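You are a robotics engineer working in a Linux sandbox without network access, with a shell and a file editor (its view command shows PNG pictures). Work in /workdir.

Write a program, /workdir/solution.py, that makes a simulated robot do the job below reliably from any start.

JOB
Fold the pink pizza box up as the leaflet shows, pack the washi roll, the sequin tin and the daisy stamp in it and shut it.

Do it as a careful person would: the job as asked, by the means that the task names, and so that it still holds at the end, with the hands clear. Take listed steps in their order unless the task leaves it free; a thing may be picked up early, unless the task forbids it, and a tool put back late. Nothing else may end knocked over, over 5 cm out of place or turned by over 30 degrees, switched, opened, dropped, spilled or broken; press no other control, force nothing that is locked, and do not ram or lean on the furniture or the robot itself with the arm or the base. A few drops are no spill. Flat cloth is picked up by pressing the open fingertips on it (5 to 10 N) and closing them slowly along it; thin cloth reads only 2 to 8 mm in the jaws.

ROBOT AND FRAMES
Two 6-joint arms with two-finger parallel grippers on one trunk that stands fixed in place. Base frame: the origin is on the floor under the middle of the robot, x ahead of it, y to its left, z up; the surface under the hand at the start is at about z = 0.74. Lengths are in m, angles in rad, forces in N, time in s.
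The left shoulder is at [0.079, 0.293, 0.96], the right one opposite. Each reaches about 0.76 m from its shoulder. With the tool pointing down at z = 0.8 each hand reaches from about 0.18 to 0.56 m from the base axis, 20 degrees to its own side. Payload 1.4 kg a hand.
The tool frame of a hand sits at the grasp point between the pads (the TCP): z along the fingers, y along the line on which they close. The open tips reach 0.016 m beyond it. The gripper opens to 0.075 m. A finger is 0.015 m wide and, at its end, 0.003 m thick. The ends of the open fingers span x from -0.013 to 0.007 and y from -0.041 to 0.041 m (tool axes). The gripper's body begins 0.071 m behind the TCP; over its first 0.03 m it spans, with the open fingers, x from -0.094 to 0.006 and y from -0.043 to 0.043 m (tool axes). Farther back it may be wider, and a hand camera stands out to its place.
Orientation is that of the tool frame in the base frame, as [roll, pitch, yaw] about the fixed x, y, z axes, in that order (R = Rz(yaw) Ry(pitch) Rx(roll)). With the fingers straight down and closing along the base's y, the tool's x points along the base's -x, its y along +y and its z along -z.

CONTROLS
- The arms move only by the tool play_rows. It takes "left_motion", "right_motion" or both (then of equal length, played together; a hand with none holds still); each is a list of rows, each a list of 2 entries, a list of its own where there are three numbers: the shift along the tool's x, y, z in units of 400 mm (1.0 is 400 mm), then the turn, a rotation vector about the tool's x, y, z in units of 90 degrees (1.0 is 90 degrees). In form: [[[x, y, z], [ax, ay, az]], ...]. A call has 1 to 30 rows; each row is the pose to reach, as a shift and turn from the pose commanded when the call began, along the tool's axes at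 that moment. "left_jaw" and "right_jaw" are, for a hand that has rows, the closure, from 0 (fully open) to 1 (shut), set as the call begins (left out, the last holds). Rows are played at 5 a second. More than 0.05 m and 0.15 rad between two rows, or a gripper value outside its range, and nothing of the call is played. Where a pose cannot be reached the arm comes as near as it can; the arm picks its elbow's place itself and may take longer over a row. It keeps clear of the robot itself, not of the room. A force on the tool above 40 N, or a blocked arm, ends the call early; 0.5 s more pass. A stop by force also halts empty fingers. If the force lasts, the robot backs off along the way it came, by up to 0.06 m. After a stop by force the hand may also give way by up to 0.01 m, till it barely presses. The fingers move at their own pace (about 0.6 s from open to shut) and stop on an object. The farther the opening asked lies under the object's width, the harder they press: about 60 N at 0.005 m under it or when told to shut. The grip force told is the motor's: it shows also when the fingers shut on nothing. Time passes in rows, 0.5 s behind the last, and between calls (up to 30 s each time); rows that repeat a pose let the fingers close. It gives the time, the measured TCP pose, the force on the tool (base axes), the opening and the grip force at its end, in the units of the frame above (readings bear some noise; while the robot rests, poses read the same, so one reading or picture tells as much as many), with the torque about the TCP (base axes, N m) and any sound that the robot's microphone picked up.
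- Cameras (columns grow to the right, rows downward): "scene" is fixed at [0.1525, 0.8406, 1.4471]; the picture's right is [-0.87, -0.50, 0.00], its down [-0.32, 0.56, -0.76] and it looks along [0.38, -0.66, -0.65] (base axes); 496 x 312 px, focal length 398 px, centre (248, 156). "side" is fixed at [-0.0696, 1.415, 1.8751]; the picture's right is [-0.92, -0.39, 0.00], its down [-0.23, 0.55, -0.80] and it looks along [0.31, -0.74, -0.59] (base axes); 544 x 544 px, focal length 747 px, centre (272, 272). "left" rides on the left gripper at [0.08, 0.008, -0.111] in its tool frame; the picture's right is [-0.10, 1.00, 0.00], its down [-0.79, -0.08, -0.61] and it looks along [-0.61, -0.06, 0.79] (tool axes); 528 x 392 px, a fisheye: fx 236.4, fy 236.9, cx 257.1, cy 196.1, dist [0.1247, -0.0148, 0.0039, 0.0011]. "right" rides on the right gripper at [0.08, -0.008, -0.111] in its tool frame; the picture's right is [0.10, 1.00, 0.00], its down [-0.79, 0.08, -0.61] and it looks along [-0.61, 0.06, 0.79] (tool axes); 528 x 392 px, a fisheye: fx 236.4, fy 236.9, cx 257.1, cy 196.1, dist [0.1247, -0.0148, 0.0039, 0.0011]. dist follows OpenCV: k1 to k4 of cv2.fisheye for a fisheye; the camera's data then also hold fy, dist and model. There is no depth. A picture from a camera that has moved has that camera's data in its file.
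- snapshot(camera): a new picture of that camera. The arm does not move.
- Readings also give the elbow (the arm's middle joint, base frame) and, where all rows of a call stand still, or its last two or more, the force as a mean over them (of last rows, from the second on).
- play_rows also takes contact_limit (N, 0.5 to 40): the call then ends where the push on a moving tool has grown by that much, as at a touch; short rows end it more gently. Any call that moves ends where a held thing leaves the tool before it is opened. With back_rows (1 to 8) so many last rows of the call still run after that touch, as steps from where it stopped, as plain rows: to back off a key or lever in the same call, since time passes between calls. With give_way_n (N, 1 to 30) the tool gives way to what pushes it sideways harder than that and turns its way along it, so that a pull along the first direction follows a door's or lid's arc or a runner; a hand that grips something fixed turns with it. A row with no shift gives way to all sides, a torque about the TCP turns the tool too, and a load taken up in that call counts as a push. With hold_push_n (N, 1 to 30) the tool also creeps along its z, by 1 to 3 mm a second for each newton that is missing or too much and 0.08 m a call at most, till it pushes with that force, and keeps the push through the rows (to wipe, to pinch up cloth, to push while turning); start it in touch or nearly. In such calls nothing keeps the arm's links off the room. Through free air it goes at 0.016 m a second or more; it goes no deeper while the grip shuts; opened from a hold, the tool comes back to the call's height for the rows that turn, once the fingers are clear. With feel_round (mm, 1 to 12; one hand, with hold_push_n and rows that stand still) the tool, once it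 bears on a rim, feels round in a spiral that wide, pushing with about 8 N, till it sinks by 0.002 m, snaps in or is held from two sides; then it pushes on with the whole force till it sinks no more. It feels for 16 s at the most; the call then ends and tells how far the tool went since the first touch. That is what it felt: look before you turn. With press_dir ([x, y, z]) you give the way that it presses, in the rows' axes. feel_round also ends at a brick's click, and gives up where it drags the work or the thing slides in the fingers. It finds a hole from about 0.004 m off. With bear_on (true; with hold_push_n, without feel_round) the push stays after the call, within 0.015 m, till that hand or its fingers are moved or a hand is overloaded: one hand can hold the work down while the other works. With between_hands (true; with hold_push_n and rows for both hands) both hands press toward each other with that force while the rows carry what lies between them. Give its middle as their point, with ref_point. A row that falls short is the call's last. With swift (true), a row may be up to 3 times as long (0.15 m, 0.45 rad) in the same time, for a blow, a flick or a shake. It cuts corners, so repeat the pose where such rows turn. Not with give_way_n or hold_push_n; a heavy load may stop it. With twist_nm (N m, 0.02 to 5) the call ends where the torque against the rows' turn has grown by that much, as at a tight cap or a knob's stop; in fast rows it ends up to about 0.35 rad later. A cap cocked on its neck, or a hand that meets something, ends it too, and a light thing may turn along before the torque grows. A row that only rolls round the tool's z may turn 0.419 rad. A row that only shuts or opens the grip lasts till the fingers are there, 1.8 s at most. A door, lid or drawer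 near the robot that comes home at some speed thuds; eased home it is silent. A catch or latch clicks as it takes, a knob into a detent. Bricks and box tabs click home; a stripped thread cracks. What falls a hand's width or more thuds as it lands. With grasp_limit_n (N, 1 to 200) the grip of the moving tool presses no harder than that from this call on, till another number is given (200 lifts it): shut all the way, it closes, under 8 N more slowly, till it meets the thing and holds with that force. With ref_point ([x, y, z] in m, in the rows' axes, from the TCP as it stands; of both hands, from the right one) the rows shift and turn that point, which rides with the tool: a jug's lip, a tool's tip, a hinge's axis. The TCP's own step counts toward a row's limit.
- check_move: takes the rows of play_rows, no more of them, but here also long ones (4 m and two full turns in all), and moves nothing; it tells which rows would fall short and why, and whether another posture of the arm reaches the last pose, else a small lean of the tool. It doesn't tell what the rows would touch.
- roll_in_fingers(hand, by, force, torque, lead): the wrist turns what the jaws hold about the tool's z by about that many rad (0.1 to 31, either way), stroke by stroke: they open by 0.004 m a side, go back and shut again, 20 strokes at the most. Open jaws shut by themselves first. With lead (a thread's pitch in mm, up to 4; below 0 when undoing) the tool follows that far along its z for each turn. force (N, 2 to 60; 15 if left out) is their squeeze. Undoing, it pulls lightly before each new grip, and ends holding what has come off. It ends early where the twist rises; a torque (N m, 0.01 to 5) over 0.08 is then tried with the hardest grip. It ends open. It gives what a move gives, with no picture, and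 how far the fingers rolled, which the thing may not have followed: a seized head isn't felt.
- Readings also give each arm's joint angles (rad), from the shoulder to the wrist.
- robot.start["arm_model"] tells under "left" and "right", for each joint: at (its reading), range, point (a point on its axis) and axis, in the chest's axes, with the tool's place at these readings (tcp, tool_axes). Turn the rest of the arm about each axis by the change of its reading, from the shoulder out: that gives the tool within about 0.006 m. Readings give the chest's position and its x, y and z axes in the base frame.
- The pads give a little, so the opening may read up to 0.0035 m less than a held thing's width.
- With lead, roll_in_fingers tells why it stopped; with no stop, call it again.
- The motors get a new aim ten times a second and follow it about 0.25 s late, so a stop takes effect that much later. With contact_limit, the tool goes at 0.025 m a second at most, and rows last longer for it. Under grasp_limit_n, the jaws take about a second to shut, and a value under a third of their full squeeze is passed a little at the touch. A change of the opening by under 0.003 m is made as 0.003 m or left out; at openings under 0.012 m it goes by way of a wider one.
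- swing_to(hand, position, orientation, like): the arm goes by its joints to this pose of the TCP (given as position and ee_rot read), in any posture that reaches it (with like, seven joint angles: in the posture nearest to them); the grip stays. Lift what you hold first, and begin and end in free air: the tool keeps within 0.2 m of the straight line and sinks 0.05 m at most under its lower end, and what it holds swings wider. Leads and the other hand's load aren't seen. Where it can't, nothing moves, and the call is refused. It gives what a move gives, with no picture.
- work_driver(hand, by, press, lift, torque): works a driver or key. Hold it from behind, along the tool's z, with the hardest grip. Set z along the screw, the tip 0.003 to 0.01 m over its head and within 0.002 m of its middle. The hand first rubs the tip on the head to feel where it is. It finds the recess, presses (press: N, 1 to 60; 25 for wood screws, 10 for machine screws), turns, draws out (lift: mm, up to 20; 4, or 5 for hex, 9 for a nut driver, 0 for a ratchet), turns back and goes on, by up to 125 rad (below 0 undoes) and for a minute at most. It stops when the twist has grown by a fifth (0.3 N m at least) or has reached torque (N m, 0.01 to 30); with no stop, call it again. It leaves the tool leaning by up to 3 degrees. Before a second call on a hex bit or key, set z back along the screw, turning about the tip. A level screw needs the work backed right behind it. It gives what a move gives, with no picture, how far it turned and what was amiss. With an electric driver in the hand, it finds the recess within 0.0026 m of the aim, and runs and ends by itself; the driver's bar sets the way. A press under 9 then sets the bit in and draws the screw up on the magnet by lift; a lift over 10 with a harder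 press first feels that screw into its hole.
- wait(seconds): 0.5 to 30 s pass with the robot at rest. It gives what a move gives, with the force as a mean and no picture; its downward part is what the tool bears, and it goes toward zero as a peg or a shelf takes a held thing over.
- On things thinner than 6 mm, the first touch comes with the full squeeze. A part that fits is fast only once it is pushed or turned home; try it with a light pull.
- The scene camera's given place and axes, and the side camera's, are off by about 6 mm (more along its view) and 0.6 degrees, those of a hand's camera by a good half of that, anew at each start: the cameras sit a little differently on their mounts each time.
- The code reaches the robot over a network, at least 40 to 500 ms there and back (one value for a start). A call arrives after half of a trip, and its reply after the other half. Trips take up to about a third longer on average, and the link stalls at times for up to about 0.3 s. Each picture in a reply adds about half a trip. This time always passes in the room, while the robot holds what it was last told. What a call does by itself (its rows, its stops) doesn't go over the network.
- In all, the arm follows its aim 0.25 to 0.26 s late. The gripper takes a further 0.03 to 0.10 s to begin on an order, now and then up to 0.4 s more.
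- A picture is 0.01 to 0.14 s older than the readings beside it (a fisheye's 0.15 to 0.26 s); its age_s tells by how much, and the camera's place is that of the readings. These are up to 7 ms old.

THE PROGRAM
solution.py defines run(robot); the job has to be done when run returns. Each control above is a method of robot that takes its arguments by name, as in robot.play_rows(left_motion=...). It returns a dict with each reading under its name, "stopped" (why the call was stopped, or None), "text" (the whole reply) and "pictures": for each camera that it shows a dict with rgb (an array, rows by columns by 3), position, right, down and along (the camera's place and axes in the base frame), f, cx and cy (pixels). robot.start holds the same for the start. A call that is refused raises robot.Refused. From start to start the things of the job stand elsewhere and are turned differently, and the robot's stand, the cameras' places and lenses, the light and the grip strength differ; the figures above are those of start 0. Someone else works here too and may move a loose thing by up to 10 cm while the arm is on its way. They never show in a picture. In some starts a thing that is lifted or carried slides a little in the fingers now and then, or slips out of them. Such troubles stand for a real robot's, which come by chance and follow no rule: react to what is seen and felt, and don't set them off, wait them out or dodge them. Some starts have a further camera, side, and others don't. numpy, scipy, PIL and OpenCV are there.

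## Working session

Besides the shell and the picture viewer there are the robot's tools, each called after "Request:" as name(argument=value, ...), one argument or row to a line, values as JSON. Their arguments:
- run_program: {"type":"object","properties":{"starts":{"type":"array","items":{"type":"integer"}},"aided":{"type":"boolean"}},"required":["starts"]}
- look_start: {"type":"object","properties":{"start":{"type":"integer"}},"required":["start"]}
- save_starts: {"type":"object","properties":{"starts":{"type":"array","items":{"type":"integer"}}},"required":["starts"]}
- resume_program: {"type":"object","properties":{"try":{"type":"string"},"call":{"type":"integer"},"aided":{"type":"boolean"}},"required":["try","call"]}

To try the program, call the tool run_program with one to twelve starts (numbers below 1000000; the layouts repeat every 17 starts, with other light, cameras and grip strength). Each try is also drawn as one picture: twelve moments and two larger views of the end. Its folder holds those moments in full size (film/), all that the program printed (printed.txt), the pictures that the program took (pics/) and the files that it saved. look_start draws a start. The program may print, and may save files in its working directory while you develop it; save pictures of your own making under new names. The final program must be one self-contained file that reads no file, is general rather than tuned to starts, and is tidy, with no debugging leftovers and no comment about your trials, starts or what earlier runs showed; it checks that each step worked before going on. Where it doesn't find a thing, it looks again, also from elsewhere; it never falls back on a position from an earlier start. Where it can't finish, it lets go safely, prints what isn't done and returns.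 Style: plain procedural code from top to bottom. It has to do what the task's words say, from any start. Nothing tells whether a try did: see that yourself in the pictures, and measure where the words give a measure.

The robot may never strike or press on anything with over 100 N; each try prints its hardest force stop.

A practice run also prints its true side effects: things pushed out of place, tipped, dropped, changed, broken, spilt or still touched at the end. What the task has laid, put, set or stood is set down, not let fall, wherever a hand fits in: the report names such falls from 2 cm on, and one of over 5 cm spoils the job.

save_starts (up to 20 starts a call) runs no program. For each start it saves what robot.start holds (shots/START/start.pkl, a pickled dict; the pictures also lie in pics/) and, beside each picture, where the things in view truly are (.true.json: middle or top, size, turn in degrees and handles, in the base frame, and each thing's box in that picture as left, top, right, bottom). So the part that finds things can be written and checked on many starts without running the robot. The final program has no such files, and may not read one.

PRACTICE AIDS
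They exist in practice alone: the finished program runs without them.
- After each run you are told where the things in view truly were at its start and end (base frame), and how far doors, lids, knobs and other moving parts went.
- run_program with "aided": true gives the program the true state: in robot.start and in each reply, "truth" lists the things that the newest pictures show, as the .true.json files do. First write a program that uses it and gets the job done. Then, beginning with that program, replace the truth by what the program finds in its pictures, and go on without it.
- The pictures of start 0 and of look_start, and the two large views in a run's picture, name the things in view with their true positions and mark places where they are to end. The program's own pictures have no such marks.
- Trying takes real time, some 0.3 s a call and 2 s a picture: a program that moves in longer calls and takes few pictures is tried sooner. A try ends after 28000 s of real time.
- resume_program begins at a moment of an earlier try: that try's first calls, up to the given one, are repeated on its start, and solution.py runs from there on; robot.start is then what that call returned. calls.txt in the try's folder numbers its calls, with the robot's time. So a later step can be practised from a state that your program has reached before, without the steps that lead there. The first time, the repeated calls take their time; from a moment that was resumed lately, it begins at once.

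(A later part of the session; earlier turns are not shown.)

```bash
cd /workdir; ls; ls src dev runs | head -80; wc -l src/*; cat src/10_arm.py src/20_state.py src/30_move.py
```

```text
dev
geo0.py
kin.py
pics
runs
shots
solution.py
src
start0
v
dev:
__pycache__
arm.py
blank.npy
cal1.pkl
cal1.py
cal2.py
cal3.py
cam.py
core.py
fr1.py
fr2.py
grip1.py
harness.py
lg.py
lib.py
model.py
mont.py
outline.py
t1.py
t2.py
t3.py
tips0.py
top1.py

runs:
002_start0
003_start0
004_start16
004_start8
005_start16
006_start4
007_start8
008_start8
009_start8
010_start8
011_start8
012_start8
013_start8
014_start8
015_start8
016_start8
017_start12
017_start14
018_start14
019_start14
020_start14
021_start14
022_start14
023_start14
024_start14
025_start14
026_start14
027_start14
028_start14
029_start14
030_start14

src:
10_arm.py
20_state.py
30_move.py
40_box.py
50_see.py
60_hand.py
62_look.py
65_drag.py
70_fold.py
  154 src/10_arm.py
  109 src/20_state.py
  104 src/30_move.py
   79 src/40_box.py
  186 src/50_see.py
   51 src/60_hand.py
   66 src/62_look.py
   73 src/65_drag.py
  177 src/70_fold.py
  999 total
from types import SimpleNamespace

import cv2
import numpy as np
from scipy.ndimage import gaussian_filter, map_coordinates
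from scipy.spatial.transform import Rotation

MM = 0.001
DEG = np.pi / 180
TABLE = 0.74
HANDS = {"left": 1, "right": -1}
X, Y, Z = np.eye(3)


class Trouble(Exception):
    """A step could not be done."""


# ---------------------------------------------------------------- poses

def turn(axis, angle):
    """Rotation by an angle about a unit axis."""
    x, y, z = axis
    k = np.array([[0, -z, y], [z, 0, -x], [-y, x, 0]])
    return np.eye(3) + np.sin(angle) * k + (1 - np.cos(angle)) * k @ k


def spin(vector):
    """Rotation by a rotation vector."""
    angle = np.linalg.norm(vector)
    return turn(np.asarray(vector) / angle, angle) if angle > 1e-12 else np.eye(3)


def unspin(rot):
    return Rotation.from_matrix(rot).as_rotvec()


def unit(v):
    return np.asarray(v, float) / np.linalg.norm(v)


def pose(at=(0, 0, 0), rot=np.eye(3)):
    m = np.eye(4)
    m[:3, :3], m[:3, 3] = rot, at
    return m


def inverse(m):
    return pose(-m[:3, :3].T @ m[:3, 3], m[:3, :3].T)


def apply(m, points):
    return np.asarray(points) @ m[:3, :3].T + m[:3, 3]


def nudge(six):
    return pose(six[:3], spin(six[3:]))


def shifted(m, by):
    return pose(m[:3, 3] + by, m[:3, :3])


def between(a, b, step=0.02, swing=0.1):
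    """Poses on the straight way from a (left out) to b."""
    shift, twist = b[:3, 3] - a[:3, 3], unspin(a[:3, :3].T @ b[:3, :3])
    n = int(max(np.linalg.norm(shift) / step, np.linalg.norm(twist) / swing)) + 1
    return [pose(a[:3, 3] + shift * k / n, a[:3, :3] @ spin(twist * k / n)) for k in range(1, n + 1)]


def through(poses, step=0.02, swing=0.1):
    return [m for a, b in zip(poses, poses[1:]) for m in between(a, b, step, swing)]


# ---------------------------------------------------------------- the arms
# A hand's pose is that of the middle between its fingertips, with the tool's axes.

DOWN = np.diag([-1.0, 1, -1])
UPPER_ARM, FOREARM, WRIST_LINK = 0.264, np.array([0.245, 0, 0.06]), 0.074
WRIST_TO_TIP = np.array([0.044, 0, 0.1823])
TIP_TO_TCP = pose((0, 0, -0.016))
JOINT_RANGE = np.array([[-2.58, 3.01], [-1.53, 2.05], [0.25, 3.05], [-1.53, 1.53], [0.04, 3.1], [-2.05, 2.05]])
LINK_MASSES = [(1, 1.47, (0, 0, 0.13)), (2, 0.98, (0.12, 0, 0.055)), (3, 0.47, (0.03, 0, -0.06)),
               (4, 0.4, (0, 0, -0.01)), (5, 0.55, (0.005, 0, 0.07))]
STIFFNESS = np.array([80.0, 80, 80, 10, 10, 10])
BACKLASH = np.array([0.003, 0.0012, 0.0004, 0.0008, 0.001, 0.002])


def arm_base(hand):
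    return np.array([0.06, 0.3 * HANDS[hand], 0.96])


def links(hand, q):
    """Place and rotation of each joint's link, and the joints' axes."""
    side = HANDS[hand]
    r0 = turn(Z, -side * q[0])
    r1 = r0 @ turn(Y, q[1])
    r2 = r1 @ turn(Y, q[2] - np.pi / 2)
    r3 = r2 @ turn(Y, q[3] - np.pi / 2)
    r4 = r3 @ turn(X, side * (q[4] - np.pi / 2))
    r5 = r4 @ turn(Z, side * q[5]) @ DOWN
    p0 = arm_base(hand)
    p1 = p0 + r0[:, 0] * 0.02
    p2 = p1 + r1[:, 2] * UPPER_ARM
    p3 = p2 + r2 @ FOREARM
    p4 = p3 - r3[:, 2] * WRIST_LINK
    axes = np.array([-side * Z, r0[:, 1], r0[:, 1], r0[:, 1], side * r3[:, 0], side * r4[:, 2]])
    return np.array([p0, p1, p2, p3, p4, p4]), (r0, r1, r2, r3, r4, r5), axes


def forward(hand, q):
    places, rots, _ = links(hand, q)
    return pose(places[5] + rots[5] @ WRIST_TO_TIP, rots[5])


def jacobian(hand, q):
    """Speed of the fingertips for each joint."""
    places, rots, axes = links(hand, q)
    return np.cross(axes, places[5] + rots[5] @ WRIST_TO_TIP - places).T


def weight_torques(hand, q):
    places, rots, axes = links(hand, q)
    torques = np.zeros(6)
    for link, mass, middle in LINK_MASSES:
        arm = places[link] + rots[link] @ middle - places[:link + 1]
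        torques[:link + 1] += 9.81 * mass * (arm[:, 0] * axes[:link + 1, 1] - arm[:, 1] * axes[:link + 1, 0])
    return torques


def joints_for(hand, tip):
    """Joint angles for a pose; beyond reach, the elbow comes out under its range."""
    side = HANDS[hand]
    wrist = tip[:3, 3] - tip[:3, :3] @ WRIST_TO_TIP - arm_base(hand)
    heading = np.arctan2(wrist[1], wrist[0])
    m = turn(Z, -heading) @ tip[:3, :3] @ DOWN
    pitch, lean, roll = np.arctan2(m[0, 2], m[2, 2]), np.arcsin(np.clip(-m[1, 2], -1, 1)), np.arctan2(m[1, 0], m[1, 1])
    out = np.hypot(wrist[0], wrist[1]) - 0.02 + WRIST_LINK * np.sin(pitch)
    up = wrist[2] + WRIST_LINK * np.cos(pitch)
    fore = np.linalg.norm(FOREARM)
    cosine = (out ** 2 + up ** 2 - UPPER_ARM ** 2 - fore ** 2) / (2 * UPPER_ARM * fore)
    bend = np.arccos(np.clip(cosine, -1, 1)) - max(cosine - 1, 0)
    shoulder = np.arctan2(out, up) - np.arctan2(fore * np.sin(bend), UPPER_ARM + fore * np.cos(bend))
    elbow = bend + np.arctan2(FOREARM[2], FOREARM[0])
    return np.array([-side * heading, shoulder, elbow, pitch - shoulder - elbow + np.pi,
                     np.pi / 2 + side * lean, side * roll])


def joint_room(hand, tip):
    """How far (rad) the tightest joint is from its end; a nearly straight elbow counts as tight."""
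    q = joints_for(hand, tip)
    room = np.minimum(q - JOINT_RANGE[:, 0], JOINT_RANGE[:, 1] - q)
    room[2] = min(room[2], 0.5 * (q[2] - JOINT_RANGE[2, 0]))
    return room.min()
# ---------------------------------------------------------------- what is known
# One Kalman filter holds each arm's errors, the fixed cameras' errors, the box's place and its creases.

HINGES = ["left side", "right side", "left front ear", "right front ear", "left back ear", "right back ear",
          "front wall", "wall top", "inner wall", "back wall", "lid", "left wing", "right wing", "flap"]
ARM_ERRORS = {
    "zero": ([0, 0, 0, 0, 0, 0], [0.015, 0.015, 0.015, 0.025, 0.025, 0.025]),
    "sag": ([0.001, 0.0007, 0.0013, 0.006, 0.018, 0.005], [1e-5, 0.0006, 0.001, 0.005, 0.012, 0.005]),
    "base": ([0] * 6, [0.004] * 3 + [0.008] * 3),
    "mount": ([0] * 6, [0.003] * 3 + [0.006] * 3),
    "drift": ([0] * 6, [0.0012] * 3 + [0.003] * 3)}
UNKNOWNS = {(hand, name): prior for hand in HANDS for name, prior in ARM_ERRORS.items()}
UNKNOWNS.update({camera: ([0] * 6, [0.007] * 3 + [0.011] * 3) for camera in ("scene", "side")})
UNKNOWNS["box"] = ([0] * 3, [0.02, 0.02, 0.1])
UNKNOWNS.update({hinge: ([0], [0.1 * DEG]) for hinge in HINGES})
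ENDS = np.cumsum([len(mean) for mean, _ in UNKNOWNS.values()])
SLOT = {key: np.arange(end - len(mean), end) for (key, (mean, _)), end in zip(UNKNOWNS.items(), ENDS)}
HINGE_SLOTS = np.concatenate([SLOT[hinge] for hinge in HINGES])


def read_tcp(reply, hand):
    return pose(reply[hand + "_position"], Rotation.from_euler("xyz", reply[hand + "_ee_rot"]).as_matrix())


def given_camera(picture):
    return pose(picture["position"], np.array([picture["right"], picture["down"], picture["along"]]).T)


def new_rig(robot):
    start = robot.start
    rig = SimpleNamespace(robot=robot, reply=start, ordered={}, heading={}, mount={}, aim={}, jaw={}, push={})
    rig.x = np.concatenate([mean for mean, _ in UNKNOWNS.values()]).astype(float)
    rig.cov = np.diag(np.concatenate([spread for _, spread in UNKNOWNS.values()]) ** 2)
    rig.fixed_cameras = [name for name in ("scene", "side") if name in start["pictures"]]
    for hand in HANDS:
        rig.ordered[hand] = read_tcp(start, hand)
        rig.heading[hand] = np.zeros(6)
        rig.jaw[hand] = 0.0
        rig.push[hand] = np.zeros(3)
        rig.mount[hand] = TIP_TO_TCP @ inverse(rig.ordered[hand]) @ given_camera(start["pictures"][hand])
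        rig.aim[hand] = tip_pose(rig, hand)
    return rig


def read_joints(rig, hand):
    return joints_for(hand, read_tcp(rig.reply, hand) @ inverse(TIP_TO_TCP))


def base_error(x, hand):
    about = pose(arm_base(hand))
    return about @ nudge(x[SLOT[hand, "base"]]) @ inverse(about)


def joint_error(x, hand, q, heading, push):
    load = weight_torques(hand, q) - jacobian(hand, q).T @ push
    return x[SLOT[hand, "zero"]] + x[SLOT[hand, "sag"]] * load - BACKLASH * heading


def true_tip(x, hand, q, heading, push):
    tip = base_error(x, hand) @ forward(hand, q + joint_error(x, hand, q, heading, push))
    drift = x[SLOT[hand, "drift"]]
    return pose(tip[:3, 3] + drift[:3], spin(drift[3:]) @ tip[:3, :3])


def tip_pose(rig, hand):
    """Where the fingertips truly are."""
    return true_tip(rig.x, hand, read_joints(rig, hand), rig.heading[hand], rig.push[hand])


def motor_angles(rig, hand, tip, push):
    """What the joints read when the fingertips truly have this pose."""
    drift = rig.x[SLOT[hand, "drift"]]
    tip = pose(tip[:3, 3] - drift[:3], spin(-drift[3:]) @ tip[:3, :3])
    q = joints_for(hand, inverse(base_error(rig.x, hand)) @ tip)
    return q - joint_error(rig.x, hand, q, 0, push)


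def box_pose(x):
    """The box's frame: on the table under the middle of its floor, y toward the lid."""
    px, py, yaw = x[SLOT["box"]]
    return pose((px, py, TABLE), turn(Z, yaw))


def crease(rig, hinge):
    """A crease's angle in degrees."""
    return float(rig.x[SLOT[hinge][0]]) / DEG


def forget(rig, key, spread, value=None):
    """Make something uncertain again, around a new value if one is given."""
    slot = SLOT[key]
    rig.cov[slot, :] = 0
    rig.cov[:, slot] = 0
    rig.cov[slot, slot] = np.square(spread)
    if value is not None:
        rig.x[slot] = value


def loosen(rig, key, spread):
    rig.cov[SLOT[key], SLOT[key]] += np.square(spread)


def fade_drift(rig, hand, keep):
    """What a picture showed of an arm's leftover error holds less the farther the arm moves."""
    slot = SLOT[hand, "drift"]
    rig.x[slot] *= keep
    rig.cov[slot, :] *= keep
    rig.cov[:, slot] *= keep
    loosen(rig, (hand, "drift"), np.array(ARM_ERRORS["drift"][1]) * np.sqrt(1 - keep ** 2))
# ---------------------------------------------------------------- moving

NO_PUSH = np.zeros(3)


def dead_band(hand, q):
    """How far each joint trails its order through friction."""
    return np.array([0.007, 0.014, 0.014, 0.014, 0.013, 0.013]) + [0, 0.001, 0, 0, 0, 0] * np.abs(weight_torques(hand, q))


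def blend(a, b, share):
    twist = unspin(a[:3, :3].T @ b[:3, :3])
    return pose(a[:3, 3] + share * (b[:3, 3] - a[:3, 3]), a[:3, :3] @ spin(share * twist))


def play(rig, orders, jaws=None, **options):
    """Send TCP poses to the robot as rows, both hands in step."""
    count = max(len(path) for path in orders.values())
    paths = {hand: [rig.ordered[hand]] + path + path[-1:] * (count - len(path)) for hand, path in orders.items()}
    steps = []
    for i in range(count):
        parts = max(len(between(path[i], path[i + 1], 0.048, 0.145)) for path in paths.values())
        for k in range(1, parts + 1):
            steps.append({hand: blend(path[i], path[i + 1], k / parts) for hand, path in paths.items()})
    for first in range(0, len(steps), 30):
        batch = steps[first:first + 30]
        call = dict(options)
        for hand in paths:
            back = inverse(rig.ordered[hand])
            rows = [back @ step[hand] for step in batch]
            call[hand + "_motion"] = [[(m[:3, 3] / 0.4).tolist(), (unspin(m[:3, :3]) / (np.pi / 2)).tolist()] for m in rows]
            if jaws and hand in jaws:
                call[hand + "_jaw"] = rig.jaw[hand] = float(jaws[hand])
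        rig.reply = rig.robot.play_rows(**call)
        cause = rig.reply["stopped"] or next((key for key in rig.reply if "out of reach" in key), None)
        for hand in paths:
            rig.ordered[hand] = read_tcp(rig.reply, hand) if cause else batch[-1][hand]
            if cause:
                rig.push[hand] = NO_PUSH
                rig.aim[hand] = tip_pose(rig, hand)
        if cause:
            raise Trouble(f"a move ended early: {cause}")


def follow(rig, paths, pushes=None, jaws=None, rest=1, **options):
    """Move the fingertips through poses, one a row, leading each joint by its friction.

    pushes gives a hand a force (base axes) to bear on what it touches: one to build up to, or one a row."""
    orders = {}
    for hand, path in paths.items():
        before = start = motor_angles(rig, hand, rig.aim[hand], rig.push[hand])
        forces = np.asarray((pushes or {}).get(hand, rig.push[hand]), float)
        if forces.ndim == 1:
            path = path + path[-1:] * (int(np.linalg.norm(forces - rig.push[hand]) / 2.5) - len(path))
            forces = np.linspace(rig.push[hand], forces, len(path) + 1)[1:]
        orders[hand] = []
        last = joints_for(hand, rig.aim[hand])
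        for tip, force in zip(path, forces):
            if joint_room(hand, tip) < -0.02:
                raise Trouble(f"the {hand} arm can't reach {np.round(tip[:3, 3], 3)}")
            q, plain = motor_angles(rig, hand, tip, force), joints_for(hand, tip)
            heading = rig.heading[hand] = np.clip(rig.heading[hand] + (plain - last) / 0.002, -1, 1)
            lead = heading * (dead_band(hand, q) + BACKLASH) + jacobian(hand, q).T @ force / STIFFNESS
            ordered = np.clip(q + lead, JOINT_RANGE[:, 0] + 0.01, JOINT_RANGE[:, 1] - 0.01)
            orders[hand].append(forward(hand, ordered) @ TIP_TO_TCP)
            before, last = q, plain
        orders[hand] += orders[hand][-1:] * rest
        rig.aim[hand], rig.push[hand] = path[-1], forces[-1]
        fade_drift(rig, hand, np.exp(-np.linalg.norm(before - start)))
    play(rig, orders, jaws, **options)


def go(rig, hand, *poses, jaw=None, push=None, step=0.02, swing=0.1, **options):
    """Move one hand along straight lines through the poses."""
    follow(rig, {hand: through([rig.aim[hand], *poses], step, swing)},
           None if push is None else {hand: push}, None if jaw is None else {hand: jaw}, **options)


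def bear(rig, **pushes):
    """Change what the hands push with, where they are."""
    follow(rig, {hand: [rig.aim[hand]] for hand in pushes}, pushes)


def arc_by_joints(hand, a, b):
    """Poses from a (left out) to b with all joints turning evenly."""
    qa, qb = joints_for(hand, a), joints_for(hand, b)
    count = int(max(np.abs(qb - qa).max() / 0.11, np.linalg.norm(b[:3, 3] - a[:3, 3]) / 0.03)) + 1
    return [forward(hand, qa + (qb - qa) * k / count) for k in range(1, count + 1)]


def raised(tip, height):
    """The same pose, no lower than a height over the table."""
    return shifted(tip, Z * max(TABLE + height - tip[2, 3], 0))


def travel_path(rig, hand, tip, height):
    """Up to a height over the table, across and down to a pose."""
    a, b = raised(rig.aim[hand], height), raised(tip, height)
    across = [raised(m, height) for m in arc_by_joints(hand, a, b)]
    return between(rig.aim[hand], a, 0.02) + across + between(b, tip, 0.02)


def travel(rig, height=0.09, jaws=None, **tips):
    follow(rig, {hand: travel_path(rig, hand, tip, height) for hand, tip in tips.items()}, jaws=jaws, rest=2)
```

```bash
cd /workdir; cat src/40_box.py src/50_see.py
```

```text
# ---------------------------------------------------------------- the box
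# Panels of the flat blank in mm: parent, a point of the crease, the crease's axis, the outline.

BOARD = 0.0028


def both_sides(name, parent, pivot, axis, outline):
    mirrored = [(-x, y) for x, y in outline[::-1]]
    parents = [side + " " + parent if parent == "side" else parent for side in ("right", "left")]
    return {"right " + name: (parents[0], pivot, axis, outline),
            "left " + name: (parents[1], (-pivot[0], pivot[1]), (axis[0], -axis[1]), mirrored)}


def symmetric(half):
    return half + [(-x, y) for x, y in half[::-1]]


PANELS = {
    "floor": (None, (0, 0), (1, 0), symmetric([(76.5, -69.2), (76.5, 69.2)])),
    **both_sides("side", "floor", (76.5, 0), (0, -1), [(76.5, -65.8), (124.8, -65.8), (124.8, 65.8), (76.5, 65.8)]),
    **both_sides("front ear", "side", (0, -65.8), (-1, 0),
                 [(79.5, -65.8), (79.5, -124.5), (113, -124.5), (123, -105.5), (123, -65.8)]),
    **both_sides("back ear", "side", (0, 65.8), (1, 0),
                 [(79.5, 65.8), (123, 65.8), (123, 101), (113, 120.5), (79.5, 120.5)]),
    "front wall": ("floor", (0, -69.2), (-1, 0), symmetric([(77.7, -117.1), (77.7, -69.2)])),
    "wall top": ("front wall", (0, -117.1), (-1, 0), symmetric([(74.4, -123.8), (74.4, -117.1)])),
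    "inner wall": ("wall top", (0, -123.8), (-1, 0), symmetric([(72, -169.3), (74.4, -123.8)])),
    "back wall": ("floor", (0, 69.2), (1, 0), symmetric([(76.5, 69.2), (76.5, 117)])),
    "lid": ("back wall", (0, 117), (1, 0), symmetric([(72.3, 117), (72.3, 245.8)])),
    **both_sides("wing", "lid", (71.7, 0), (0, -1),
                 [(72.3, 123), (84, 129.5), (94, 139.5), (104, 152.5), (112.5, 168), (112.5, 222.5), (72.3, 238)]),
    "flap": ("lid", (0, 245.8), (1, 0), symmetric([(68.5, 245.8), (56.5, 284.5)]))}
OUTLINES = {name: np.array([(x, y, 0) for x, y in panel[3]]) * MM for name, panel in PANELS.items()}


def panel_poses(angles):
    """For crease angles (rad, by name): where each panel's flat outline stands in the box's frame."""
    poses = {"floor": pose((0, 0, BOARD / 2))}
    for name, (parent, pivot, axis, _) in PANELS.items():
        if parent:
            at, rot = np.array([*pivot, 0]) * MM, turn((*axis, 0), angles[name])
            poses[name] = poses[parent] @ pose(at - rot @ at, rot)
    return poses


def placed_panels(x):
    frame = box_pose(x)
    return {name: frame @ m for name, m in panel_poses(dict(zip(HINGES, x[HINGE_SLOTS]))).items()}


def edge_samples():
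    """Points along the panels' outlines: panel, place, direction along the edge."""
    samples = []
    for number, outline in enumerate(OUTLINES.values()):
        for a, b in zip(outline, np.roll(outline, -1, 0)):
            length = np.linalg.norm(b - a)
            count = int((length - 0.004) / 0.004)
            for s in np.linspace(0.002, length - 0.002, count + 2)[1:-1] if length > 0.009 else ():
                samples.append((number, a + (b - a) * s / length, (b - a) / length))
    return [np.array(column) for column in zip(*samples)]


EDGE_PANEL, EDGE_POINT, EDGE_ALONG = edge_samples()


def first_hit(panels, origin, directions):
    """For rays from one point: distance to the nearest panel (inf for none) and that panel's number."""
    nearest, which = np.full(len(directions), np.inf), np.full(len(directions), -1)
    for number, (name, outline) in enumerate(OUTLINES.items()):
        back = inverse(panels[name])
        start, ways = apply(back, origin), directions @ back[:3, :3].T
        sides = np.roll(outline, -1, 0) - outline
        outward = np.c_[sides[:, 1], -sides[:, 0]] / np.linalg.norm(sides, axis=1)[:, None]
        for face in (-BOARD / 2, 0, BOARD / 2):
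            far = (face - start[2]) / (ways[:, 2] + 1e-12)
            spots = start[:2] + far[:, None] * ways[:, :2]
            inside = (spots @ outward.T - (outline[:, :2] * outward).sum(1) < 0).all(1) & (far > 0) & (far < nearest)
            nearest[inside], which[inside] = far[inside], number
    return nearest, which
# ---------------------------------------------------------------- seeing

OPEN_TIPS = np.array([[0.006, -0.0386, 0], [0.006, 0.0386, 0]])


def project(picture, points):
    """Pixels of points given in the camera's frame."""
    x, y, z = np.moveaxis(points, -1, 0)
    if picture.get("model") == "fisheye":
        off = np.hypot(x, y) + 1e-12
        scale = fisheye_radius(picture, np.arctan2(off, z)) / off
    else:
        scale = 1 / np.maximum(z, 1e-6)
    return np.stack([picture["cx"] + picture["f"] * x * scale,
                     picture["cy"] + picture.get("fy", picture["f"]) * y * scale], -1)


def fisheye_radius(picture, angle):
    return angle * np.polyval([*picture["dist"][::-1], 1], angle ** 2)


def rays(picture, pixels):
    """Directions, in the camera's frame, through pixels."""
    x = (pixels[..., 0] - picture["cx"]) / picture["f"]
    y = (pixels[..., 1] - picture["cy"]) / picture.get("fy", picture["f"])
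    off = np.hypot(x, y) + 1e-12
    if picture.get("model") == "fisheye":
        angles = np.linspace(0, 1.6, 800)
        angle = np.interp(off, fisheye_radius(picture, angles), angles)
    else:
        angle = np.arctan(off)
    return np.stack([x / off * np.sin(angle), y / off * np.sin(angle), np.cos(angle)], -1)


def take(rig, camera):
    """A picture, with what is needed to tell where it was taken from."""
    shot = SimpleNamespace(camera=camera, picture=rig.robot.snapshot(camera=camera)["pictures"][camera])
    if camera in HANDS:
        shot.arm = read_joints(rig, camera), rig.heading[camera], rig.push[camera]
        shot.mount = rig.mount[camera]
    shot.rgb = shot.picture["rgb"].astype(np.float32) + 2
    shot.pink = np.log(shot.rgb[..., 2] / shot.rgb[..., 1])
    shot.red = np.log(shot.rgb[..., 0] / shot.rgb[..., 1])
    shot.bright = np.log(shot.rgb.mean(-1))
    return shot


def camera_pose(x, shot):
    if shot.camera in HANDS:
        return true_tip(x, shot.camera, *shot.arm) @ shot.mount @ nudge(x[SLOT[shot.camera, "mount"]])
    return given_camera(shot.picture) @ nudge(x[SLOT[shot.camera]])


def camera_slots(shot):
    if shot.camera in HANDS:
        return np.concatenate([SLOT[shot.camera, name] for name in ARM_ERRORS])
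    return SLOT[shot.camera]


def sample(image, pixels):
    return map_coordinates(image, [pixels[..., 1], pixels[..., 0]], order=1, cval=np.nan)


def slopes(function, x, slots):
    """A function's value and its derivatives by some of the unknowns."""
    value = function(x)
    matrix = np.zeros((len(value), len(x)))
    for slot in slots:
        moved = x.copy()
        moved[slot] += 1e-6
        matrix[:, slot] = (function(moved) - value) / 1e-6
    return value, matrix


def kalman(x, cov, matrix, misses, weights):
    """Update with misses = measured - predicted, each weighed by one over its variance."""
    information = (matrix * weights[:, None]).T @ matrix
    cov = np.linalg.solve(np.eye(len(x)) + cov @ information, cov)
    cov = (cov + cov.T) / 2
    return x + cov @ matrix.T @ (weights * misses), cov


def find_fingertip(shot, near):
    """The pixel of the dark point of a finger, or None."""
    u, v = np.round(near).astype(int) - (18, 16)
    window = cv2.resize(np.exp(shot.bright[v:v + 40, u:u + 36]), None, fx=4, fy=4, interpolation=cv2.INTER_CUBIC)
    dark, light = np.percentile(window[-40:], 10), np.median(window[:60])
    if light < 1.8 * dark:
        return None
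    _, labels, stats, _ = cv2.connectedComponentsWithStats((window < (dark + light) / 2).astype(np.uint8))
    rows, columns = np.nonzero(labels == 1 + stats[1:, cv2.CC_STAT_AREA].argmax())
    top = rows < rows.min() + 8
    if rows.min() == 0 or np.ptp(columns[top]) > 32:
        return None
    return np.array([u + (columns[top].mean() + 0.5) / 4 - 0.5, v + rows.min() / 4 - 0.5])


def fit_fingertips(rig, shot):
    """Learn from the open fingers how the hand's camera sits. True if both tips were seen."""
    slot = SLOT[shot.camera, "mount"]

    def pixels(x):
        return project(shot.picture, apply(inverse(shot.mount @ nudge(x[slot])), OPEN_TIPS)).ravel()

    expected, matrix = slopes(pixels, rig.x, slot)
    found = [find_fingertip(shot, near) for near in expected.reshape(2, 2)]
    if any(tip is None for tip in found):
        return False
    rig.x, rig.cov = kalman(rig.x, rig.cov, matrix, np.ravel(found) - expected, np.full(4, 0.5 ** -2))
    return True


def edge_places(x, points, which):
    stack = np.array(list(placed_panels(x).values()))[which]
    return np.einsum("nij,nj->ni", stack[:, :3, :3], points) + stack[:, :3, 3]


def silhouette(x, shot):
    """The edge samples on the box's outline in a picture: panel, point, pixel, outward normal, free width."""
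    camera, panels = camera_pose(x, shot), placed_panels(x)
    back = inverse(camera)
    rots = np.array(list(panels.values()))[EDGE_PANEL, :3, :3]
    places = edge_places(x, EDGE_POINT, EDGE_PANEL)
    along = np.einsum("nij,nj->ni", rots, EDGE_ALONG)
    across = np.cross(along, places - camera[:3, 3])
    across /= np.linalg.norm(across, axis=1)[:, None]
    across *= np.sign((across * np.cross(along, rots[:, :, 2])).sum(1))[:, None]
    points = EDGE_POINT + np.outer(np.sign((across * rots[:, :, 2]).sum(1)), Z) * BOARD / 2
    places = edge_places(x, points, EDGE_PANEL)
    pixels = project(shot.picture, apply(back, places))
    ahead = project(shot.picture, apply(back, places + along * 1e-4)) - pixels
    normals = np.c_[ahead[:, 1], -ahead[:, 0]] / (np.linalg.norm(ahead, axis=1)[:, None] + 1e-12)
    normals *= np.sign((normals * (project(shot.picture, apply(back, places + across * 1e-4)) - pixels)).sum(1))[:, None]
    height, width = shot.pink.shape
    keep = (pixels > 3).all(1) & (pixels < (width - 4, height - 4)).all(1) & (apply(back, places)[:, 2] > 0.02)
    for offset in (0.7, 2.5, 5):
        ways = rays(shot.picture, pixels + offset * normals) @ camera[:3, :3].T
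        keep &= first_hit(panels, camera[:3, 3], ways)[1] < 0
    return EDGE_PANEL[keep], points[keep], pixels[keep], normals[keep]


def find_edges(shot, pixels, normals, reach):
    """How far along each normal the pink ends (nan where it doesn't)."""
    steps = np.arange(-reach.max() - 3, reach.max() + 3.1, 0.5)
    line = pixels[:, None] + steps[:, None] * normals[:, None]
    sideways = np.c_[normals[:, 1], -normals[:, 0]][:, None]
    pink, red, bright = (sum(sample(image, line + k * sideways) for k in (-1.5, 0, 1.5)) / 3
                         for image in (shot.pink, shot.red, shot.bright))
    fall = (pink[:, :-4] - pink[:, 4:])[:, 4:-4]
    steps = steps[6:-6]
    plausible = ((bright[:, 12:] > bright[:, :-12] - 0.7) & (bright[:, :-12] > bright[:, 12:] - 1.3)
                 & (red[:, :-12] > red[:, 12:] - 0.03) & (np.abs(steps) <= reach[:, None]))
    score = np.nan_to_num(np.where(plausible, fall, 0)) * (1 - 0.3 * (steps / reach[:, None]) ** 2)
    rows, best = np.arange(len(pixels)), np.clip(score.argmax(1), 1, len(steps) - 2)
    a, b, c = fall[rows, best - 1], fall[rows, best], fall[rows, best + 1]
    peak = (score[rows, best] > 0.08) & (b >= a) & (b >= c)
    return np.where(peak, steps[best] + 0.25 * (a - c) / (a - 2 * b + c - 1e-9), np.nan)


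def fit_box(rig, shot):
    """Update the filter from the box's outline in a picture. Gives the share of the outline that fitted."""
    slots = np.concatenate([camera_slots(shot), SLOT["box"], HINGE_SLOTS])
    x, cov = rig.x, rig.cov
    for widest in (36, 24, 14, 8, 5, 3, 3):
        which, points, pixels, normals = silhouette(x, shot)
        if len(pixels) < 10:
            return 0.0

        def outward(state):
            seen = apply(inverse(camera_pose(state, shot)), edge_places(state, points, which))
            return (project(shot.picture, seen) * normals).sum(1)

        _, matrix = slopes(outward, x, slots)
        reach = np.clip(3 * np.sqrt(np.einsum("ni,ij,nj->n", matrix, rig.cov, matrix)), 3, widest)
        offsets = find_edges(shot, pixels, normals, reach)
        found = np.isfinite(offsets)
        misses = np.nan_to_num(offsets) + matrix @ (x - rig.x)
        left = np.nan_to_num(offsets)
        for scale in (0.5, 0.3, 0.2):
            weights = found / (1 + (left / np.maximum(scale * reach, 0.7)) ** 2) ** 2 / (0.6 + reach / 8) ** 2
            x, cov = kalman(rig.x, rig.cov, matrix, misses, weights)
            left = misses - matrix @ (x - rig.x)
    share = np.mean(found & (np.abs(left) < 1.2))
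    if share > 0.3:
        rig.x, rig.cov = x, cov
    return share
```

```bash
cd /workdir; cat src/60_hand.py src/62_look.py src/65_drag.py
```

```text
# ---------------------------------------------------------------- placing a hand

def hand_pose(hand, at, pointing, closing):
    """Fingertips at a place, pointing one way and closing along another; the wrist the easier way round."""
    z = unit(pointing)
    y = unit(closing - (closing @ z) * z)
    choices = [pose(at, np.array([np.cross(s * y, z), s * y, z]).T) for s in (1, -1)]
    return max(choices, key=lambda tip: joint_room(hand, tip))


def easy_pose(hand, at, tilt=None, roll=0.0):
    """Fingertips at a place, tilted away from the shoulder (by default as reach asks) and rolled about the fingers."""
    out = np.asarray(at) - arm_base(hand)
    if tilt is None:
        tilt = np.interp(np.hypot(out[0], out[1]), [0.25, 0.42, 0.55, 0.64], [0, 12, 27, 42])
    return pose(at, turn(Z, np.arctan2(out[1], out[0])) @ turn(Y, -tilt * DEG) @ turn(Z, roll * DEG) @ DOWN)


def pressing_pose(hand, spot):
    """Shut fingers standing on a spot with their lower corner."""
    return easy_pose(hand, spot) @ pose((-0.006, 0, 0))


def parked(hand):
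    return easy_pose(hand, (0.3, 0.45 if hand == "left" else -0.2, 0.93), 0)


HAND_BALLS = np.array([[-8, 0, -15, 18], [-25, 0, -45, 32], [-25, 20, -85, 40], [-25, -20, -85, 40], [-70, 20, -85, 38],
                       [-70, -20, -85, 38], [-44, 0, -135, 32], [-44, 0, -185, 36], [25, 0, -142, 20],
                       [55, 0, -142, 20], [86, 0, -138, 22]]) * MM


def arm_balls(hand, tip):
    """Middles and radii of balls that cover a hand and its forearm."""
    places, rots, _ = links(hand, joints_for(hand, tip))
    arm = [places[4] + rots[3][:, 0] * 0.06] + list(np.linspace(places[2], places[3], 6))
    return np.vstack([apply(tip, HAND_BALLS[:, :3]), arm]), np.r_[HAND_BALLS[:, 3], np.full(len(arm), 0.045)]


def arm_gap(left, right):
    """The free distance between the two arms, given as balls."""
    return (np.linalg.norm(left[0][:, None] - right[0], axis=2) - left[1][:, None] - right[1]).min()


def hand_gap(tip, points, gap=0.0):
    """The least free distance between the fingers, with the body behind them, and some points."""
    x, y, z = apply(inverse(tip), points).T
    wedge = np.max([z, x - 0.006, (z - x - 0.006) * 0.7, np.abs(y) - np.minimum(gap / 2 + 0.002 - 0.42 * z, 0.048 + gap / 4),
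                    -0.1 - x, -0.11 - z], axis=0)
    balls = HAND_BALLS[6:]
    return min(wedge.min(), (np.linalg.norm(np.c_[x, y, z][:, None] - balls[:, :3], axis=2) - balls[:, 3]).min())
# ---------------------------------------------------------------- looking

CELL = 0.004


def face_points(x):
    """Points spread evenly over all panels, in the box's frame."""
    panels = panel_poses(dict(zip(HINGES, x[HINGE_SLOTS])))
    grid = np.mgrid[-120:121:12, -163:281:12, :1].reshape(3, -1).T * MM
    points = []
    for name, outline in OUTLINES.items():
        contour = outline[:, :2].astype(np.float32)
        points += [apply(panels[name], p) for p in grid if cv2.pointPolygonTest(contour, tuple(p[:2]), False) >= 0]
    return np.array(points)


def box_votes(x, shot, places):
    """For places in the room: 1 where the picture shows pink there, -1 where it shows wood, else 0."""
    magenta = gaussian_filter(shot.pink + shot.red, 1)
    votes = (shot.bright > 3.8) * (((magenta > 0.2) & (shot.pink < 0.2)) * 1.0 - ((magenta < -0.04) & (shot.pink < -0.18)))
    seen = apply(inverse(camera_pose(x, shot)), places)
    return np.nan_to_num(sample(votes, project(shot.picture, seen))) * (seen[..., 2] > 0.02)


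def search_box(rig, shots, reach, swing):
    """Try all places within a reach and a turn of the believed one, and take the one that is most pink."""
    here, points = rig.x[SLOT["box"]].copy(), face_points(rig.x)
    half, margin = int(reach / CELL), int(0.33 / CELL)
    steps = np.arange(-half - margin, half + margin + 1) * CELL
    grid = np.stack(np.meshgrid(here[0] + steps, here[1] + steps, [TABLE], indexing="ij"), -1)[:, :, 0]
    levels = np.round(points[:, 2] / 0.008).astype(int)
    maps = {level: sum(box_votes(rig.x, shot, grid + Z * level * 0.008) for shot in shots).astype(np.float32)
            for level in set(levels)}
    best = (-np.inf, here)
    for yaw in here[2] + np.arange(-swing, swing + 1e-6, 2.5 * DEG):
        cells = np.round(points @ turn(Z, yaw).T / CELL).astype(int) + margin
        total = sum(maps[level][i:i + 2 * half + 1, j:j + 2 * half + 1] for level, (i, j, _) in zip(levels, cells))
        i, j = np.unravel_index(total.argmax(), total.shape)
        if total[i, j] > best[0]:
            best = (total[i, j], [here[0] + (i - half) * CELL, here[1] + (j - half) * CELL, yaw])
    if best[0] > 0.2 * len(points):
        forget(rig, "box", [0.008, 0.008, 0.05], best[1])


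def look(rig, *cameras, reach=0.0, swing=0.6):
    """Fit the box in new pictures, searching for it first if a reach is given. Gives the best share that fitted."""
    shots = [take(rig, camera) for camera in cameras]
    if reach:
        search_box(rig, shots, reach, swing)
    return max([fit_box(rig, shot) for shot in shots])


def learn_arms(rig):
    """Show each hand's camera the box from several postures, which tells that arm's errors."""
    for hand in ("right", "left"):
        middle = box_pose(rig.x)[:3, 3]
        out = middle - arm_base(hand)
        spot = middle - unit(out * [1, 1, 0]) * max(0.06, np.hypot(out[0], out[1]) - 0.52)
        for tilt, roll, height in ((20, 0, 0.16), (30, -60, 0.10), (35, 50, 0.08), (25, 0, 0.07)):
            travel(rig, 0.07, **{hand: easy_pose(hand, spot + Z * height, tilt, roll)})
            shot = take(rig, hand)
            if height > 0.15:
                fit_fingertips(rig, shot)
            fit_box(rig, shot)
        if hand == "right":
            travel(rig, right=easy_pose(hand, (0.33, -0.15, 0.88)))
# ---------------------------------------------------------------- sliding the box about

TRAY_LINE, LEAFLET_LINE, EDGE_LINE = 0.075, 0.64, 0.30
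DRAG_PUSH = 5.0


def frame_at(place):
    return pose((place[0], place[1], TABLE), turn(Z, place[2]))


def slide_path(rig, goal):
    """Places (x, y, yaw) to the goal: first away from the tray and the leaflet, then round, then in."""
    here = rig.x[SLOT["box"]].copy()
    goal = np.array([goal[0], goal[1], here[2] + (goal[2] - here[2] + np.pi) % (2 * np.pi) - np.pi])
    panels = panel_poses(dict(zip(HINGES, rig.x[HINGE_SLOTS])))
    corners = np.vstack([apply(panels[name], OUTLINES[name]) for name in PANELS])
    marks = [here]
    for place in np.linspace(here, goal, int(abs(goal[2] - here[2]) / 0.1) + 1, endpoint=False):
        spread = apply(frame_at(place), corners)
        marks.append(place + [min(LEAFLET_LINE - spread[:, 0].max(), 0), max(TRAY_LINE - spread[:, 1].min(), 0), 0])
    marks.append(goal)
    return [place for a, b in zip(marks, marks[1:])
            for place in np.linspace(a, b, int(np.linalg.norm((b - a) * [1, 1, 0.15]) / 0.012) + 2)[1:]]


def pick_spots(rig, places, spots):
    """The spots for the two hands that take the box farthest along the places, and how far that is."""
    frames = [box_pose(rig.x)] + [frame_at(place) for place in places]
    balls = {hand: [] for hand in HANDS}
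    for hand in HANDS:
        for spot in spots:
            balls[hand].append([])
            for frame in frames:
                at = apply(frame, spot)
                tip = pressing_pose(hand, at)
                if at[0] < EDGE_LINE or joint_room(hand, tip) < 0.1:
                    break
                balls[hand][-1].append(arm_balls(hand, tip))
    best = (0, 0, None, None)
    for left, left_balls in zip(spots, balls["left"]):
        for right, right_balls in zip(spots, balls["right"]):
            gaps = [arm_gap(a, b) for a, b in zip(left_balls, right_balls)]
            count = np.argmax(np.array(gaps + [0]) < 0.025) - 1
            apart = np.linalg.norm(left - right)
            if apart > 0.11 and (count, -abs(apart - 0.2)) > best[:2]:
                best = (count, -abs(apart - 0.2), left, right)
    if best[0] < 1:
        raise Trouble("the box lies where the two hands can't slide it")
    return {"left": best[2], "right": best[3]}, best[0]


def slide_once(rig, goal, spots):
    """Press on the box with both hands and slide it toward the goal as far as they can go."""
    places = slide_path(rig, goal)
    chosen, count = pick_spots(rig, places, [np.array([x, y, 2.8]) * MM for x, y in spots])
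    frames = [box_pose(rig.x)] + [frame_at(place) for place in places[:count]]
    down = {hand: pressing_pose(hand, apply(frames[0], spot)) for hand, spot in chosen.items()}
    travel(rig, jaws={"left": 1, "right": 1}, **{hand: shifted(tip, 0.015 * Z) for hand, tip in down.items()})
    follow(rig, {hand: between(rig.aim[hand], tip, 0.004) for hand, tip in down.items()})
    bear(rig, left=-DRAG_PUSH * Z, right=-DRAG_PUSH * Z)
    paths, pushes = {}, {}
    for hand, spot in chosen.items():
        track = np.array([apply(frame, spot) for frame in frames])
        moves = np.diff(track, axis=0)
        paths[hand] = [pressing_pose(hand, at) for at in track[1:]]
        pushes[hand] = DRAG_PUSH * (0.6 * moves / (np.linalg.norm(moves, axis=1)[:, None] + 0.001) - Z)
    follow(rig, paths, pushes)
    bear(rig, left=-DRAG_PUSH * Z, right=-DRAG_PUSH * Z)
    bear(rig, left=NO_PUSH, right=NO_PUSH)
    follow(rig, {hand: between(rig.aim[hand], raised(rig.aim[hand], 0.11), 0.012) for hand in HANDS},
           jaws={"left": 0, "right": 0})
    rig.x[SLOT["box"]] = places[count - 1]
    print(chosen, count, len(places), (places[count - 1] * [1e3, 1e3, 57.3]).round())
```

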